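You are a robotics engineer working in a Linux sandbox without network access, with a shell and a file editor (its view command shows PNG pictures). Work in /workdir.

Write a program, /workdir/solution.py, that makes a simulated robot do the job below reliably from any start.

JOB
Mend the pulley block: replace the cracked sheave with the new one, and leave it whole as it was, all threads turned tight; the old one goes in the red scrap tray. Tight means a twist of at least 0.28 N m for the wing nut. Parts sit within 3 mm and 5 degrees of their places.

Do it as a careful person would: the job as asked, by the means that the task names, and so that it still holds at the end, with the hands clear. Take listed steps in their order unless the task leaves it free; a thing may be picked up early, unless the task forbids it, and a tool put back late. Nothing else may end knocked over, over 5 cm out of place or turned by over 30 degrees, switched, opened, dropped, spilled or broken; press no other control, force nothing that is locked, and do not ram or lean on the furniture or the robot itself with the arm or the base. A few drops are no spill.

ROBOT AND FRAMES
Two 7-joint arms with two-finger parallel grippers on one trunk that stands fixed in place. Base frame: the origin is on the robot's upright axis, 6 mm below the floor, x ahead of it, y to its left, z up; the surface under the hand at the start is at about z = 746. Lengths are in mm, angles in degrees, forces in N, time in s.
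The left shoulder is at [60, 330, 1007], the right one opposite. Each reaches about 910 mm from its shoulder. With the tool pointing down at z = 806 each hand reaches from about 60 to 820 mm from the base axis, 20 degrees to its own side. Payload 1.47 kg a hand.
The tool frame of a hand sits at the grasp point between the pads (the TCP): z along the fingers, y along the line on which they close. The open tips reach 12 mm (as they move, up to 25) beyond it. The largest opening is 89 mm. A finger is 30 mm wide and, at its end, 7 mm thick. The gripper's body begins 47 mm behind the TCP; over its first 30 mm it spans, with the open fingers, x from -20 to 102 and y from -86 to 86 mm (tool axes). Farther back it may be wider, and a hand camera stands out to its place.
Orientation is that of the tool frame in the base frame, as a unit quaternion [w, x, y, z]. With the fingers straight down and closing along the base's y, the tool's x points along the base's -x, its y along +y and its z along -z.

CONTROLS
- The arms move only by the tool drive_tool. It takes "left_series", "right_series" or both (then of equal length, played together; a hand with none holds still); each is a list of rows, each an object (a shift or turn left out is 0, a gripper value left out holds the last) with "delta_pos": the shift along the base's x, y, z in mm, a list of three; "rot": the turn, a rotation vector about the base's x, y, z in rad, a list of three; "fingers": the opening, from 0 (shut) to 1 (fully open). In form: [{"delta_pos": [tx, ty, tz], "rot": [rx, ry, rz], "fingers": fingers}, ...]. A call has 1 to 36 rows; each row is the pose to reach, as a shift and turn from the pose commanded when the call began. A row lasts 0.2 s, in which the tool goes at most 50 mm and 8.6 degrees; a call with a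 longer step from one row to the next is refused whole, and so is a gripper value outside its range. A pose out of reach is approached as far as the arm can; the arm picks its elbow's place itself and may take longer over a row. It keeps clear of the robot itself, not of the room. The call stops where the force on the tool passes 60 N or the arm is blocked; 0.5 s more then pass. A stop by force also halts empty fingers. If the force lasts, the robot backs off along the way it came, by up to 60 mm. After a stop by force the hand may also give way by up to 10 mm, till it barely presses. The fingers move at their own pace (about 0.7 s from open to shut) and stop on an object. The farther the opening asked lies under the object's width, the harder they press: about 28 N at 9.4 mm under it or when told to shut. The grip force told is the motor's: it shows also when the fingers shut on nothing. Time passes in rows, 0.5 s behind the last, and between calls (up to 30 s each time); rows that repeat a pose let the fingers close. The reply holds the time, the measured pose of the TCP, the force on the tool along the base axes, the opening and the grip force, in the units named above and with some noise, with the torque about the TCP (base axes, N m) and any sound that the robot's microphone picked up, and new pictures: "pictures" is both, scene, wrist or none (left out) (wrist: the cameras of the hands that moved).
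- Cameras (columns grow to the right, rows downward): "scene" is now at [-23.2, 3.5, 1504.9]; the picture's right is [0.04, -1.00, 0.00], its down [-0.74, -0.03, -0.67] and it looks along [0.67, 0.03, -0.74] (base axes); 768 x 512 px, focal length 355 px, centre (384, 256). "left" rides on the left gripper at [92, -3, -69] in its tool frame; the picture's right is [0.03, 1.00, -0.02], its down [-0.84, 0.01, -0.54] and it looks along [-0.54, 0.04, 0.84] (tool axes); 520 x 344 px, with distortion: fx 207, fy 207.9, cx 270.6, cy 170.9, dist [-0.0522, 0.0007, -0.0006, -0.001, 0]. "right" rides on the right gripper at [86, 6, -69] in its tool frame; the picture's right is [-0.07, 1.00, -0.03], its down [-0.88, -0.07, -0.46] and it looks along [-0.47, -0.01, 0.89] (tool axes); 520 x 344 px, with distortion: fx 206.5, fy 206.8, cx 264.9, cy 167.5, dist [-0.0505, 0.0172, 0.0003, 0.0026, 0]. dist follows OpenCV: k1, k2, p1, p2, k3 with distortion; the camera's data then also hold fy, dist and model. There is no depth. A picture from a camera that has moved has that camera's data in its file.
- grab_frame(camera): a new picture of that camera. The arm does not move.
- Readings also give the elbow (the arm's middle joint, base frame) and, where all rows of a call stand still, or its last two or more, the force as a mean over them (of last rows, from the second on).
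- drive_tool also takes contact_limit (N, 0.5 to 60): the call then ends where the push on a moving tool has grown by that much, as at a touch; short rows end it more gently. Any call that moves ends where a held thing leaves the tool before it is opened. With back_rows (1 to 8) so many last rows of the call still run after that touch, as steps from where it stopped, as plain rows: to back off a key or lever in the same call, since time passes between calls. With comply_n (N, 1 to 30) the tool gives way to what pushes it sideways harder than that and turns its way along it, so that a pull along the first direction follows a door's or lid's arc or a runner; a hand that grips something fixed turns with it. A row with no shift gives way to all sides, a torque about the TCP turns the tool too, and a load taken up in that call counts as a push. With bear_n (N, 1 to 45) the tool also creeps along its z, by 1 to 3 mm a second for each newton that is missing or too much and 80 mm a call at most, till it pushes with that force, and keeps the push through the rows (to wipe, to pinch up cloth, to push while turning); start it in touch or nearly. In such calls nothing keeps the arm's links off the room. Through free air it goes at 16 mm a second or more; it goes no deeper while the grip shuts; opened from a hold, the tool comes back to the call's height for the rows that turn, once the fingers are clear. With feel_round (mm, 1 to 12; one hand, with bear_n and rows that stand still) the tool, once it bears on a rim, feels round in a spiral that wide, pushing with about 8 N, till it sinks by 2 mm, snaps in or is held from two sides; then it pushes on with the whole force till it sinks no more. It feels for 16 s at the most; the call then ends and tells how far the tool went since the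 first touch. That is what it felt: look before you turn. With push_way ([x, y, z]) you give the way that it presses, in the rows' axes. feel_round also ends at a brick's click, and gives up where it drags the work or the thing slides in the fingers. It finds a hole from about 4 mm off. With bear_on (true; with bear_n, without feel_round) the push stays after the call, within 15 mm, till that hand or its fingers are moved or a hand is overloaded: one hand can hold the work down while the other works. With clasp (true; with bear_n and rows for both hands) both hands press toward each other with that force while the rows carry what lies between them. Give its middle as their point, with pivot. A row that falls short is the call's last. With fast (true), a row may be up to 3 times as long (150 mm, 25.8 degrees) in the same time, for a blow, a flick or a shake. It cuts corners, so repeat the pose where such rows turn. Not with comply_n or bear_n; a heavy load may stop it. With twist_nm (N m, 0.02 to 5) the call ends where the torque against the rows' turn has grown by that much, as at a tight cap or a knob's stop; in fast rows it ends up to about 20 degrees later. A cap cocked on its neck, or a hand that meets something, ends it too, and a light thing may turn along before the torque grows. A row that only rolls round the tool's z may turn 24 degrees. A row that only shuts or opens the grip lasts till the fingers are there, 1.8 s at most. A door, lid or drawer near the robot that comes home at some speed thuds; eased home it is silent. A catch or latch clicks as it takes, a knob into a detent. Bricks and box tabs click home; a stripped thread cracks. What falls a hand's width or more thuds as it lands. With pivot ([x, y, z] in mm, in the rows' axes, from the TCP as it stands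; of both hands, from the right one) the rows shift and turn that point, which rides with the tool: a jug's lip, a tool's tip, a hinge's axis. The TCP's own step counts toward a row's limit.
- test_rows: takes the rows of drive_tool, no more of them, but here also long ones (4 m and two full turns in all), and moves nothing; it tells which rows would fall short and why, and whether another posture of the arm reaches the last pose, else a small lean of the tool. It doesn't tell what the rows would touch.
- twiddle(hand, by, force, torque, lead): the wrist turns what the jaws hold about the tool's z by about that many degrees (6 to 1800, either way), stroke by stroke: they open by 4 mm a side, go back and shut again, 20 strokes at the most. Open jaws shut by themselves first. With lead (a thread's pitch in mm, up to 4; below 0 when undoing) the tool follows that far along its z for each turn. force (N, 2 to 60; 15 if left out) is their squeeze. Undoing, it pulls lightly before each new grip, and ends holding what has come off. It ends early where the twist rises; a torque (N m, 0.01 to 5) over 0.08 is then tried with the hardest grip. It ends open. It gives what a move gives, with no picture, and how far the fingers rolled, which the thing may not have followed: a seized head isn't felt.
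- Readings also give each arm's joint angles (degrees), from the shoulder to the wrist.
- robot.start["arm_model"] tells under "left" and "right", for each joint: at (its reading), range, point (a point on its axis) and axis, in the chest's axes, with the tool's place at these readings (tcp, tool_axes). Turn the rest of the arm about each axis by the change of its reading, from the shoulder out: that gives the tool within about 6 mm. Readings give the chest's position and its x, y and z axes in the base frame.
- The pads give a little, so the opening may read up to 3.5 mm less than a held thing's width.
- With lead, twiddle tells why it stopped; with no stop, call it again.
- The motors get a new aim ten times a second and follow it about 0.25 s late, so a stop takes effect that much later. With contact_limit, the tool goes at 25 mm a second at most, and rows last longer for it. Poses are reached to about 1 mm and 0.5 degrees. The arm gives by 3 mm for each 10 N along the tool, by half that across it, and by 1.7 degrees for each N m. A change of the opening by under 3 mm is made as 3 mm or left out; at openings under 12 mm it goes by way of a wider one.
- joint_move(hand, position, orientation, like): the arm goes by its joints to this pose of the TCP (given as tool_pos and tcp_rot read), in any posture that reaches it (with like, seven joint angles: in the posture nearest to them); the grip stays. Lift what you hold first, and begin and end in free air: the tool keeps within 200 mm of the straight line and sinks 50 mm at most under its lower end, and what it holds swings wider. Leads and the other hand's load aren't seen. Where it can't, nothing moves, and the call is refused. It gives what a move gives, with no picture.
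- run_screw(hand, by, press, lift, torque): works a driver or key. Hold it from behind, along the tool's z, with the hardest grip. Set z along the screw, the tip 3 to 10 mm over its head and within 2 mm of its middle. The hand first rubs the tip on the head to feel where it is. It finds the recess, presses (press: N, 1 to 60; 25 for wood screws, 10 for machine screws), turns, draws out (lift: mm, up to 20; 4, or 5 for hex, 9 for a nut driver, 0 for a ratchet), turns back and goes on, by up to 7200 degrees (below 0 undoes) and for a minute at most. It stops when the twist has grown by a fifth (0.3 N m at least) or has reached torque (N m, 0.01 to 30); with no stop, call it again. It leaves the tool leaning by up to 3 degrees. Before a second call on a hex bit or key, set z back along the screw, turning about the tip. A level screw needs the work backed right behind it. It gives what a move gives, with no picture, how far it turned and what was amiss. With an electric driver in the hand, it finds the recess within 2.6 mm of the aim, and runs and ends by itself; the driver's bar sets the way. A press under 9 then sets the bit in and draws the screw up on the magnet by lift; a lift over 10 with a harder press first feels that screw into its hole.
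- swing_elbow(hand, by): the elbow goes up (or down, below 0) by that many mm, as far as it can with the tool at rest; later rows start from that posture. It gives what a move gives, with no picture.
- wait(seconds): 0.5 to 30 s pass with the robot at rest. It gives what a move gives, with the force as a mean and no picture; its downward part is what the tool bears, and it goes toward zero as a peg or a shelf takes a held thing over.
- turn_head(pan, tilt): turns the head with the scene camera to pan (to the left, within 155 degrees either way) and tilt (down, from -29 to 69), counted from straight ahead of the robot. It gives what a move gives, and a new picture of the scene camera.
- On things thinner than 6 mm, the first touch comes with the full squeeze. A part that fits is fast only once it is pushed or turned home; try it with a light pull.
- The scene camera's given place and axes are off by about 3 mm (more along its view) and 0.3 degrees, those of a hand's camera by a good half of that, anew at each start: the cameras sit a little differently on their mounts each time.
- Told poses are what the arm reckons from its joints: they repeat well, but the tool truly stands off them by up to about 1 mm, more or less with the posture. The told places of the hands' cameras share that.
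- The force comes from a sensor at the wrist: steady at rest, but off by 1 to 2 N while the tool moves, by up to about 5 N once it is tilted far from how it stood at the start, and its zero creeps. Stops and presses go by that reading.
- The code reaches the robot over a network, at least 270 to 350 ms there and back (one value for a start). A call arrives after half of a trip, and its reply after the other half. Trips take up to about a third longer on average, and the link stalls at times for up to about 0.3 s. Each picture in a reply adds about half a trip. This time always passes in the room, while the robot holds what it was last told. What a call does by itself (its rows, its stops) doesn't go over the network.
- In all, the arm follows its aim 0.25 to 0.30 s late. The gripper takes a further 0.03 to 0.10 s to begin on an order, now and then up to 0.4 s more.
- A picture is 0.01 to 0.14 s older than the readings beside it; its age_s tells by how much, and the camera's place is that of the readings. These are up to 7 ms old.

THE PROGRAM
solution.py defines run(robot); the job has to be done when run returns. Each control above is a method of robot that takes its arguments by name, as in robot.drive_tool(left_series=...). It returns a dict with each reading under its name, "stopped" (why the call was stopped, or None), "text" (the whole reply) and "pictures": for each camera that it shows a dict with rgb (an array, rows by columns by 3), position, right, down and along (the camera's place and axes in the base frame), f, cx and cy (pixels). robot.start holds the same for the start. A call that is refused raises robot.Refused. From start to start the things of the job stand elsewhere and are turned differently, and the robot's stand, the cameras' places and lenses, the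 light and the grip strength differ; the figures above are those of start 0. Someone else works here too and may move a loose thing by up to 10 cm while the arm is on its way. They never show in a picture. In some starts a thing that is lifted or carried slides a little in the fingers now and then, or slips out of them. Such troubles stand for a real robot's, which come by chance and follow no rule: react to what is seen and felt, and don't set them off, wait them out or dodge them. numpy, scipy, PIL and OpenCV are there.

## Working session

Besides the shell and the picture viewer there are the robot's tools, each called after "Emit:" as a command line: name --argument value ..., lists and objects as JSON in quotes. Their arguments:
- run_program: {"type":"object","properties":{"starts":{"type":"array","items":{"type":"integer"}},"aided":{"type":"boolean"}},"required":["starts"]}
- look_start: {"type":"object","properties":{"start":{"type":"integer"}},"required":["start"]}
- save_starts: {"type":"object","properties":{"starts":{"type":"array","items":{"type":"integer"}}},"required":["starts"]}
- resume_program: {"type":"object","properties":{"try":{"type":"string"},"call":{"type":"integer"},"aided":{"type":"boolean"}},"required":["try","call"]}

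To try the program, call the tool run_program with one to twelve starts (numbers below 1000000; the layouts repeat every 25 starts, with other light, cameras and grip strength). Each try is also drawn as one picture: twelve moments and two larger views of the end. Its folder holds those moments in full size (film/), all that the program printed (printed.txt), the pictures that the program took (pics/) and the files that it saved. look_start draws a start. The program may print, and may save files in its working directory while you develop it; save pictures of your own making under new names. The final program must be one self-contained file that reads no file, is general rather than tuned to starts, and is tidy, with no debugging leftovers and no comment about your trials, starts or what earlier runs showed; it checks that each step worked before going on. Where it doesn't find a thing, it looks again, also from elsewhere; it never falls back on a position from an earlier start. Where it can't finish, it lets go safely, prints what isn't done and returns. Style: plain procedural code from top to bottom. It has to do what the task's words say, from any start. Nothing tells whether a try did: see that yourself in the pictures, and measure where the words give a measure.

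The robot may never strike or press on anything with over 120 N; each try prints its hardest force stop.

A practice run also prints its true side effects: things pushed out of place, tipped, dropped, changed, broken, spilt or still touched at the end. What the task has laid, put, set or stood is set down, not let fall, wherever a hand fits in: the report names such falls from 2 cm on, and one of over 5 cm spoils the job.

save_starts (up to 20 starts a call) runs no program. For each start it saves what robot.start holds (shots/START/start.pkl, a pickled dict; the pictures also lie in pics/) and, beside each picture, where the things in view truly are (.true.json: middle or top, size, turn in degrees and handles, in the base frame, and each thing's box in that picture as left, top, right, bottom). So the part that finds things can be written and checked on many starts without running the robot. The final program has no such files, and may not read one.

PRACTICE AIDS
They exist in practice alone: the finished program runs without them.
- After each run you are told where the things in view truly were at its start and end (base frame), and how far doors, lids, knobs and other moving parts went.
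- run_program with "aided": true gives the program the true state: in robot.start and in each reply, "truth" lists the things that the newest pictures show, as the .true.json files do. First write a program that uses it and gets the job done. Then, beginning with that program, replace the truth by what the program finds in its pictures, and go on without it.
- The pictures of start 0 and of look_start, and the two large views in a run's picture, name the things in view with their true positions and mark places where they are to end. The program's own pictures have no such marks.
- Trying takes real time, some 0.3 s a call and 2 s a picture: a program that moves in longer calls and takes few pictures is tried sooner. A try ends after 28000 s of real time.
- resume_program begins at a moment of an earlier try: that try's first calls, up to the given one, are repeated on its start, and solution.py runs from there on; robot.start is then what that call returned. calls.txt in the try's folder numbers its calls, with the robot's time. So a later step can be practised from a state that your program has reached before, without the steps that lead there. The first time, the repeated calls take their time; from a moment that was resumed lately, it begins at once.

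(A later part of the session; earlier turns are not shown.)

```bash
cd /workdir && ls && cat src/motion0.py && cat vis.py kin.py
```

```text
kin.py
lib0.py
lib1.py
mine
pics
runs
shots
solution.py
src
start0
vis.py
import math, pickle, builtins
def print(*a):
    with open("log.txt", "a") as f: builtins.print(*a, file=f)
import cv2
import numpy as np
from scipy.spatial.transform import Rotation

UP = np.array([0.0, 0.0, 1.0])
FINGERS_DOWN = np.diag([-1.0, 1.0, -1.0])
SIDE = {'left': 1, 'right': -1}
readings = {}
aim = {}
grip = {}

def turn_z(a): return Rotation.from_rotvec([0, 0, math.radians(a)]).as_matrix()
def tool_axes(pose):
    return Rotation.from_rotvec(np.radians([pose[4], pose[5], 0])).as_matrix() @ turn_z(pose[3]) @ FINGERS_DOWN
def make_pose(point, yaw, lean=(0, 0)): return np.array([*point, yaw, *lean], float)
def raised(pose, dz): return pose + [0, 0, dz, 0, 0, 0]
def measured_axes(hand):
    w, x, y, z = readings[hand + '_tcp_rot']
    return Rotation.from_quat([x, y, z, w]).as_matrix()
def measured_pose(hand):
    M = measured_axes(hand) @ FINGERS_DOWN
    axis = np.cross(UP, M[:, 2])
    lean = axis / max(np.linalg.norm(axis), 1e-9) * math.acos(min(1, M[2, 2]))
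    flat = Rotation.from_rotvec(-lean).as_matrix() @ M
    yaw = math.degrees(math.atan2(flat[1, 0], flat[0, 0]))
    yaw += 360 * round((SIDE[hand] * (readings[hand + '_joint angles'][6] + 160) - yaw) / 360)
    return make_pose(readings[hand + '_tool_pos'], yaw, np.degrees(lean[:2]))
def shoulder(hand): return np.array([60, 330 * SIDE[hand], 1007.0])
def slack(hand, pose):
    z = tool_axes(pose)[:, 2]
    v = pose[:3] - 247 * z - shoulder(hand)
    return 648.8 - math.hypot(np.linalg.norm(v - (v @ z) * z) - 76, v @ z)
def leaned(hand, pose, margin=3):
    d = pose[:2] - shoulder(hand)[:2]; d = d / np.linalg.norm(d)
    for a in np.arange(0, 45, 0.25):
        out = make_pose(pose[:3], pose[3], (a * d[1], -a * d[0]))
        if slack(hand, out) > margin: break
    return out
def line(a, b, gap, step=45):
    d = b - a
    roll_only = np.abs(np.delete(d, 3)).max() < 3
    n = max(1, math.ceil(max(np.linalg.norm(d[:3]) / step, np.linalg.norm(d[3:]) / (23 if roll_only else 8))))
    return [(a + d * i / n, gap) for i in range(1, n + 1)]
def as_rows(hand, way):
    back = tool_axes(aim[hand]).T
    return [{'delta_pos': (p[:3] - aim[hand][:3]).tolist(), 'rot': Rotation.from_matrix(tool_axes(p) @ back).as_rotvec().tolist(), 'fingers': min(1, g / 89)} for p, g in way]
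def log(hand, r):
    skip = ('left', 'right', 'chest', 'head', 'time')
    ex = [l[:130] for l in r['text'].split('\n') if not l.startswith(skip) or 'reach' in l]
    f = lambda v, k=1: ' '.join(f'{x:.{k}f}' for x in v)
    m = measured_pose(hand)
    print(f"  {hand[0]} t{r['time']} [{f(m)}] e[{f((m - aim[hand])[:3])}] g{r[hand + '_finger_gap']}/{r[hand + '_gripper_force']:.0f} F[{f(r[hand + '_force'])}] T[{f(r[hand + '_torque'], 2)}]", *ex)
def play(robot, hand, way, **options):
    for i in range(0, len(way), 36):
        part = way[i:i + 36]
        r = robot.drive_tool(**{hand + '_series': as_rows(hand, part)}, **options)
        readings.update(r)
        aim[hand], grip[hand] = part[-1]
        if r['stopped']: aim[hand] = measured_pose(hand)
        log(hand, r)
        if r['stopped']: return r['stopped']
def go(robot, hand, *poses, gap=None, step=45, **options):
    gap = grip[hand] if gap is None else gap
    way, a = [], aim[hand]
    for p in poses:
        way += line(a, p, gap, step); a = p
    return play(robot, hand, way, **options)
def home_pose(hand): return make_pose([340, 480 * SIDE[hand], 1000], 90 * SIDE[hand])
def snap(robot, cam, name):
    r = robot.grab_frame(camera=cam)
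    pickle.dump({'pic': r['pictures'][cam], 'cam': cam, 'S': {k: v for k, v in readings.items() if k != 'pictures'}, 'truth': r.get('truth')}, open(name + '.pkl', 'wb'))
    return r.get('truth')
def begin(robot):
    readings.update(robot.start)
    for h in SIDE:
        aim[h] = measured_pose(h); grip[h] = 89 if readings[h + '_gripper_force'] < 5 else 0
def both_home(robot):
    n = max(len(line(aim[h], home_pose(h), 89)) for h in SIDE)
    readings.update(robot.drive_tool(**{h + '_series': as_rows(h, [(aim[h] + (home_pose(h) - aim[h]) * i / n, 89) for i in range(1, n + 1)]) for h in SIDE}))
    for h in SIDE: aim[h] = home_pose(h); log(h, readings); print(readings[h + '_joint angles'])
import numpy as np, cv2, pickle, json
def cam_of(p):
    R=np.array([p['right'],p['down'],p['along']],float)
    u,_,vt=np.linalg.svd(R); R=u@vt
    return np.array(p['position'],float),R
def project(p,P):
    c,R=cam_of(p)
    Q=(np.asarray(P,float)-c)@R.T
    x=Q[...,0]/Q[...,2];y=Q[...,1]/Q[...,2]
    k1,k2,p1,p2,k3=p.get('dist',np.zeros(5))
    r2=x*x+y*y;k=1+k1*r2+k2*r2*r2+k3*r2**3
    xd=x*k+2*p1*x*y+p2*(r2+2*x*x);yd=y*k+p1*(r2+2*y*y)+2*p2*x*y
    return np.stack([p['f']*xd+p['cx'],p.get('fy',p['f'])*yd+p['cy']],-1)
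def ortho(p,o,ax,ay,w,h,s=6):
    u,v=np.meshgrid((np.arange(w*s)+.5)/s-w/2,(np.arange(h*s)+.5)/s-h/2)
    P=np.array(o)+u[...,None]*np.array(ax)+v[...,None]*np.array(ay)
    uv=project(p,P).astype(np.float32)
    return cv2.remap(np.ascontiguousarray(p['rgb'][...,::-1]),uv[...,0],uv[...,1],cv2.INTER_CUBIC)
def grid(im,w,h,s=6,d=10):
    im=im.copy()
    for x in np.arange(-(w//2//d)*d,w/2,d):
        for y in np.arange(-(h//2//d)*d,h/2,d):
            cv2.circle(im,(int((x+w/2)*s),int((y+h/2)*s)),1 if x and y else 2,(255,0,0),-1)
    return im
def loadpic(path):
    p=json.load(open(path.replace('.png','.json')))
    p['rgb']=cv2.imread(path)[...,::-1].copy()
    for k in ('position','right','down','along','dist'):
        if k in p: p[k]=np.array(p[k],float)
    return p
def L(run,n):
    import glob
    d=glob.glob(f'runs/{run:03d}_*')[0]
    return pickle.load(open(f'{d}/{n}.pkl','rb'))
def sheet(ims,cols,path):
    h=max(i.shape[0] for i in ims);w=max(i.shape[1] for i in ims)
    rows=(len(ims)+cols-1)//cols
    out=np.zeros((rows*h,cols*w,3),np.uint8)
    for k,i in enumerate(ims): out[k//cols*h:k//cols*h+i.shape[0],k%cols*w:k%cols*w+i.shape[1]]=i
    cv2.imwrite(path,out)
def crop(p,x0,y0,x1,y1,s=3):
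    return cv2.resize(np.ascontiguousarray(p['rgb'][y0:y1,x0:x1,::-1]),None,fx=s,fy=s,interpolation=cv2.INTER_CUBIC)
import pickle, json, numpy as np
from scipy.spatial.transform import Rotation as Rot
def fk(m, q):
    R=np.eye(3); t=np.zeros(3); pts=[]; axs=[]
    for a,p,q0,qq in zip(m['axis'],m['point'],m['at'],q):
        a=np.array(a);p=np.array(p)
        pts.append(R@p+t); axs.append(R@a)
        Ri=Rot.from_rotvec(a/np.linalg.norm(a)*np.radians(qq-q0)).as_matrix()
        t=R@(p-Ri@p)+t; R=R@Ri
    return R@np.array(m['tcp'])+t, R@np.array(m['tool_axes']).T, np.array(pts), np.array(axs)
def truth(s):
    th={}
    for c in ['scene','left','right']:
        for t in json.load(open(f'shots/{s}/pics/000_{c}.true.json'))['things']:
            th[(t['name'],tuple(t.get('centre',t.get('top'))))]=t
    return list(th.values())
if __name__=='__main__':
    st=pickle.load(open('shots/0/start.pkl','rb'))
    np.set_printoptions(precision=2,suppress=True)
    for h in ['left','right']:
        m=st['arm_model'][h]
        print(*fk(m,[0]*7),sep='\n')
    def slack(p,z):
        out=[]
        for sy in (330,-330):
            d=np.hypot(p[0]-60,p[1]-sy)-76
            out.append(648.8-np.hypot(d,z+247-1007))
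        return np.round(out)
    for s in range(25):
        T=truth(s)
        print(s,[ (t['name'][:3], slack(t.get('centre',t.get('top')), t.get('centre',t.get('top'))[2]+{'wing nut':42,'top cheek':50,'new sheave':18,'red scrap tray inside':26}[t['name']]).tolist()) for t in sorted(T,key=lambda t:t['name']) if t['name'] in('wing nut','top cheek','new sheave','red scrap tray inside')])
```

```bash
cd /workdir && wc -l src/aided0.py && sed -n '/^# ---- aided/,$p' src/aided0.py | head -5; cat src/aided0.py | sed -n 130,520p; nproc; free -g
```

```text
283 src/aided0.py
    p = aim[h].copy(); p[:2] = xy; p[3] += dyaw
    p[4:] = turn_z(dyaw)[:2, :2] @ p[4:]
    zz = G['table'] + z + tz + tip(w) + 15 * math.sin(math.radians(np.linalg.norm(p[4:])))
    go(robot, h, p, raised(p, zz + 12 - p[2]))
    see(robot, h, name, aim[h], 'carried')
    if readings[h + '_finger_gap'] < 2: raise RuntimeError('lost ' + name)
    lower(robot, h, raised(p, zz - p[2]))
    go(robot, h, aim[h], gap=w + 14)
    go(robot, h, raised(aim[h], 45))
    s = see(robot, h, name, aim[h], 'parked')
    return np.array([*xy, G['table']]), aim[h][3]
def seat(robot, h, name, z, yaw):
    w, tz, _ = KIND[name]
    dz = tz + tip(w)
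    p = make_pose([*G['c'][:2], G['table'] + 104 + dz], yaw)
    lift(robot, h, name, 30)
    go(robot, h, raised(aim[h], p[2] - aim[h][2]), p)
    s = see(robot, h, name, aim[h], 'over')
    if readings[h + '_finger_gap'] < 2: raise RuntimeError('lost ' + name)
    if s is not None and np.linalg.norm(s[0][:2] - G['c'][:2]) > 1.5:
        p[:2] += G['c'][:2] - s[0][:2]; print('CORRECT'); go(robot, h, p)
    end = raised(p, z - 104)
    lower(robot, h, end, 6)
    if aim[h][2] > end[2] + 2:
        print('FEEL')
        play(robot, h, [(aim[h], 0)] * 3, bear_n=10, feel_round=4); aim[h] = measured_pose(h)
        lower(robot, h, raised(aim[h], end[2] - aim[h][2]), 8)
    see(robot, h, name, aim[h], 'down')
    if aim[h][2] > end[2] + 3: raise RuntimeError('not seated ' + name)
    go(robot, h, aim[h], gap=w + 14)
    go(robot, h, p)
    see(robot, h, name, aim[h], 'seated')
SLOT = 8
def unscrew(robot, h, n, y0):
    a = leaned(h, make_pose(n + 52 * UP, y0)); a = raised(a, -13)
    H = np.array([0, 0, 0.625, 180, 0, 0]); B = np.array([0, 0, 0, -180, 0, 0])
    go(robot, h, raised(aim[h], max(0, G['table'] + 150 - aim[h][2])), leaned(h, raised(a, 28)), a, gap=53)
    see(robot, h, 'wing nut', n, 'onstud')
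    for i in range(16):
        g = SLOT if i < 10 else 0
        way = []
        if i: way += [(a - B, grip[h])] * (grip[h] == 0) + [(a - B, 53)] + line(a - B, a, 53)
        way += [(a, g)] + line(a, a + H, g)
        if not g: way += [(raised(a + H, 1.5), 0)]
        if play(robot, h, way): raise RuntimeError('stop in stroke')
        a = a + H + B
        if not g and readings[h + '_force'][2] > -2:
            go(robot, h, raised(aim[h], 2), raised(aim[h], 2))
            if readings[h + '_force'][2] > -2: break
    print('OFF after', i + 1)
    lift(robot, h, 'wing nut', 8)
def screw(robot, h, n, y0):
    a = leaned(h, make_pose(n + 52 * UP, y0 + 180)); a = raised(a, 20)
    H = -np.array([0, 0, 0.625, 180, 0, 0]); B = np.array([0, 0, 0, 180, 0, 0])
    lift(robot, h, 'wing nut', 30)
    go(robot, h, raised(aim[h], a[2] - aim[h][2]), leaned(h, a))
    see(robot, h, 'wing nut', aim[h], 'over')
    if readings[h + '_finger_gap'] < 2: raise RuntimeError('lost nut')
    go(robot, h, raised(a, -17))
    go(robot, h, raised(a, -29), step=1, contact_limit=7)
    see(robot, h, 'wing nut', aim[h], 'down')
    a[2] = n[2] + 45.5
    for i in range(15):
        g = SLOT if 2 <= i else 0
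        way = []
        if i: way += [(a - B, grip[h])] * (grip[h] == 0) + [(a - B, 53)] + line(a - B, a, 53)
        if i == 1: a[2] += 1
        if i < 11:
            stop = play(robot, h, way + [(a, g)] + line(a, a + H, g))
        else:
            play(robot, h, way + [(a, g)])
            stop = play(robot, h, [(a + H * k / 30, g) for k in range(1, 31)], twist_nm=0.15)
        if i == 0:
            play(robot, h, [(raised(a + H, 3), 0)] * 2)
            if readings[h + '_force'][2] > -1.5: raise RuntimeError('not engaged')
        a = a + H + B
        if stop: break
    print('TIGHT in', i + 1)
    for k in range(12):
        t = readings[h + '_torque'][2]
        if t > 0.4: break
        p = aim[h] - [0, 0, 0, np.clip((0.44 - t) / 0.02, 2, 12), 0, 0]
        go(robot, h, p, p)
    see(robot, h, 'wing nut', n, 'tight')
    go(robot, h, aim[h], gap=53)
    go(robot, h, leaned(h, raised(aim[h], 30)))
def away(robot, h):
    if np.abs(aim[h] - home_pose(h)).max() > 5:
        go(robot, h, leaned(h, raised(aim[h], max(0, G['table'] + 150 - aim[h][2]))), home_pose(h))
OTHER = {'left': 'right', 'right': 'left'}
def job(robot):
    begin(robot)
    both_home(robot)
    robot.turn_head(pan=0, tilt=50)
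    T = snap(robot, 'scene', 'scene')
    by = {t['name']: t for t in T}
    nuts = sorted([t for t in T if t['name'] == 'wing nut'], key=lambda t: t['centre'][1])
    c = np.mean([t['centre'] for t in nuts] + [np.add(by['top cheek']['centre'], [0, 0, 19])], 0) - 12 * UP
    G['c'] = c; G['table'] = c[2] - 86
    yaw = nuts[0]['yaw'] + 90
    W = max(SIDE, key=lambda h: slack(h, make_pose(c, 0)))
    new = np.array(by['new sheave']['centre']) - 8 * UP
    tray = np.array(by['red scrap tray inside']['top'])
    spots = [np.array([x, y]) for x in (490, 365) for y in (0, 160, -160, 300, -300) if np.linalg.norm(new[:2] - [x, y]) > 115]
    N = []
    for t in nuts:
        n = np.array(t['centre']) - 12 * UP
        h = max(SIDE, key=lambda h: slack(h, make_pose(n, 0)))
        y0 = yaw + (90 if h == 'left' else -270)
        away(robot, OTHER[h])
        unscrew(robot, h, n, y0)
        k = max(range(len(spots)), key=lambda k: spots[k][1] * SIDE[h])
        N.append((h, n, y0, park(robot, h, 'wing nut', spots.pop(k))))
    away(robot, OTHER[W])
    wy = yaw + 90 * SIDE[W]
    P = []
    for name, z in [('top cheek', 72), ('sheave', 54), ('middle cheek', 44), ('cracked sheave', 26)]:
        take(robot, W, name, np.array([*c[:2], G['table'] + z]), wy)
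        lift(robot, W, name, 104 - z)
        k = max(range(min(len(spots), 4 - len(P))), key=lambda k: spots[k][1] * SIDE[W])
        P.append((name, z, park(robot, W, name, spots.pop(k))))
    away(robot, W); snap(robot, 'scene', 'scene2')
    h = 'left'
    az = math.degrees(math.atan2(*(tray - shoulder(h))[1::-1]))
    lean = leaned(h, make_pose(tray + 70 * UP, 0))[4:]
    take(robot, h, 'cracked sheave', P[3][2][0], az + 180, lean)
    lift(robot, h, 'cracked sheave', 120)
    p = aim[h].copy(); p[:2] = [520, max(tray[1], 330)]
    go(robot, h, p, raised(p, -70))
    park(robot, h, 'cracked sheave', tray[:2], 3.5)
    go(robot, h, p)
    away(robot, h)
    if slack(W, make_pose(new + 70 * UP, 0)) < 5:
        h = 'right'
        az = math.degrees(math.atan2(*(new - shoulder(h))[1::-1]))
        take(robot, h, 'new sheave', new, az - 180, leaned(h, make_pose(new + 150 * UP, 0))[4:])
        lift(robot, h, 'new sheave', 120)
        new = park(robot, h, 'new sheave', P[3][2][0][:2])[0]
    away(robot, OTHER[W])
    take(robot, W, 'new sheave', new, wy); seat(robot, W, 'new sheave', 26, wy)
    for name, z, (at, y) in P[2::-1]:
        take(robot, W, name, at, wy); seat(robot, W, name, z, wy)
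    for h, n, y0, (at, y) in N:
        away(robot, OTHER[h])
        take(robot, h, 'wing nut', at, y)
        screw(robot, h, n, y0)
    away(robot, h)
    print('DONE')
def run(robot):
    try: job(robot)
    except RuntimeError as e:
        builtins.print('FAILED', e); print('FAILED', e)
        for h in SIDE: away(robot, h)
        print(snap(robot, 'scene', 'scene3'))
2
               total        used        free      shared  buff/cache   available
Mem:               3           0           3           0           0           3
Swap:              0           0           0
```

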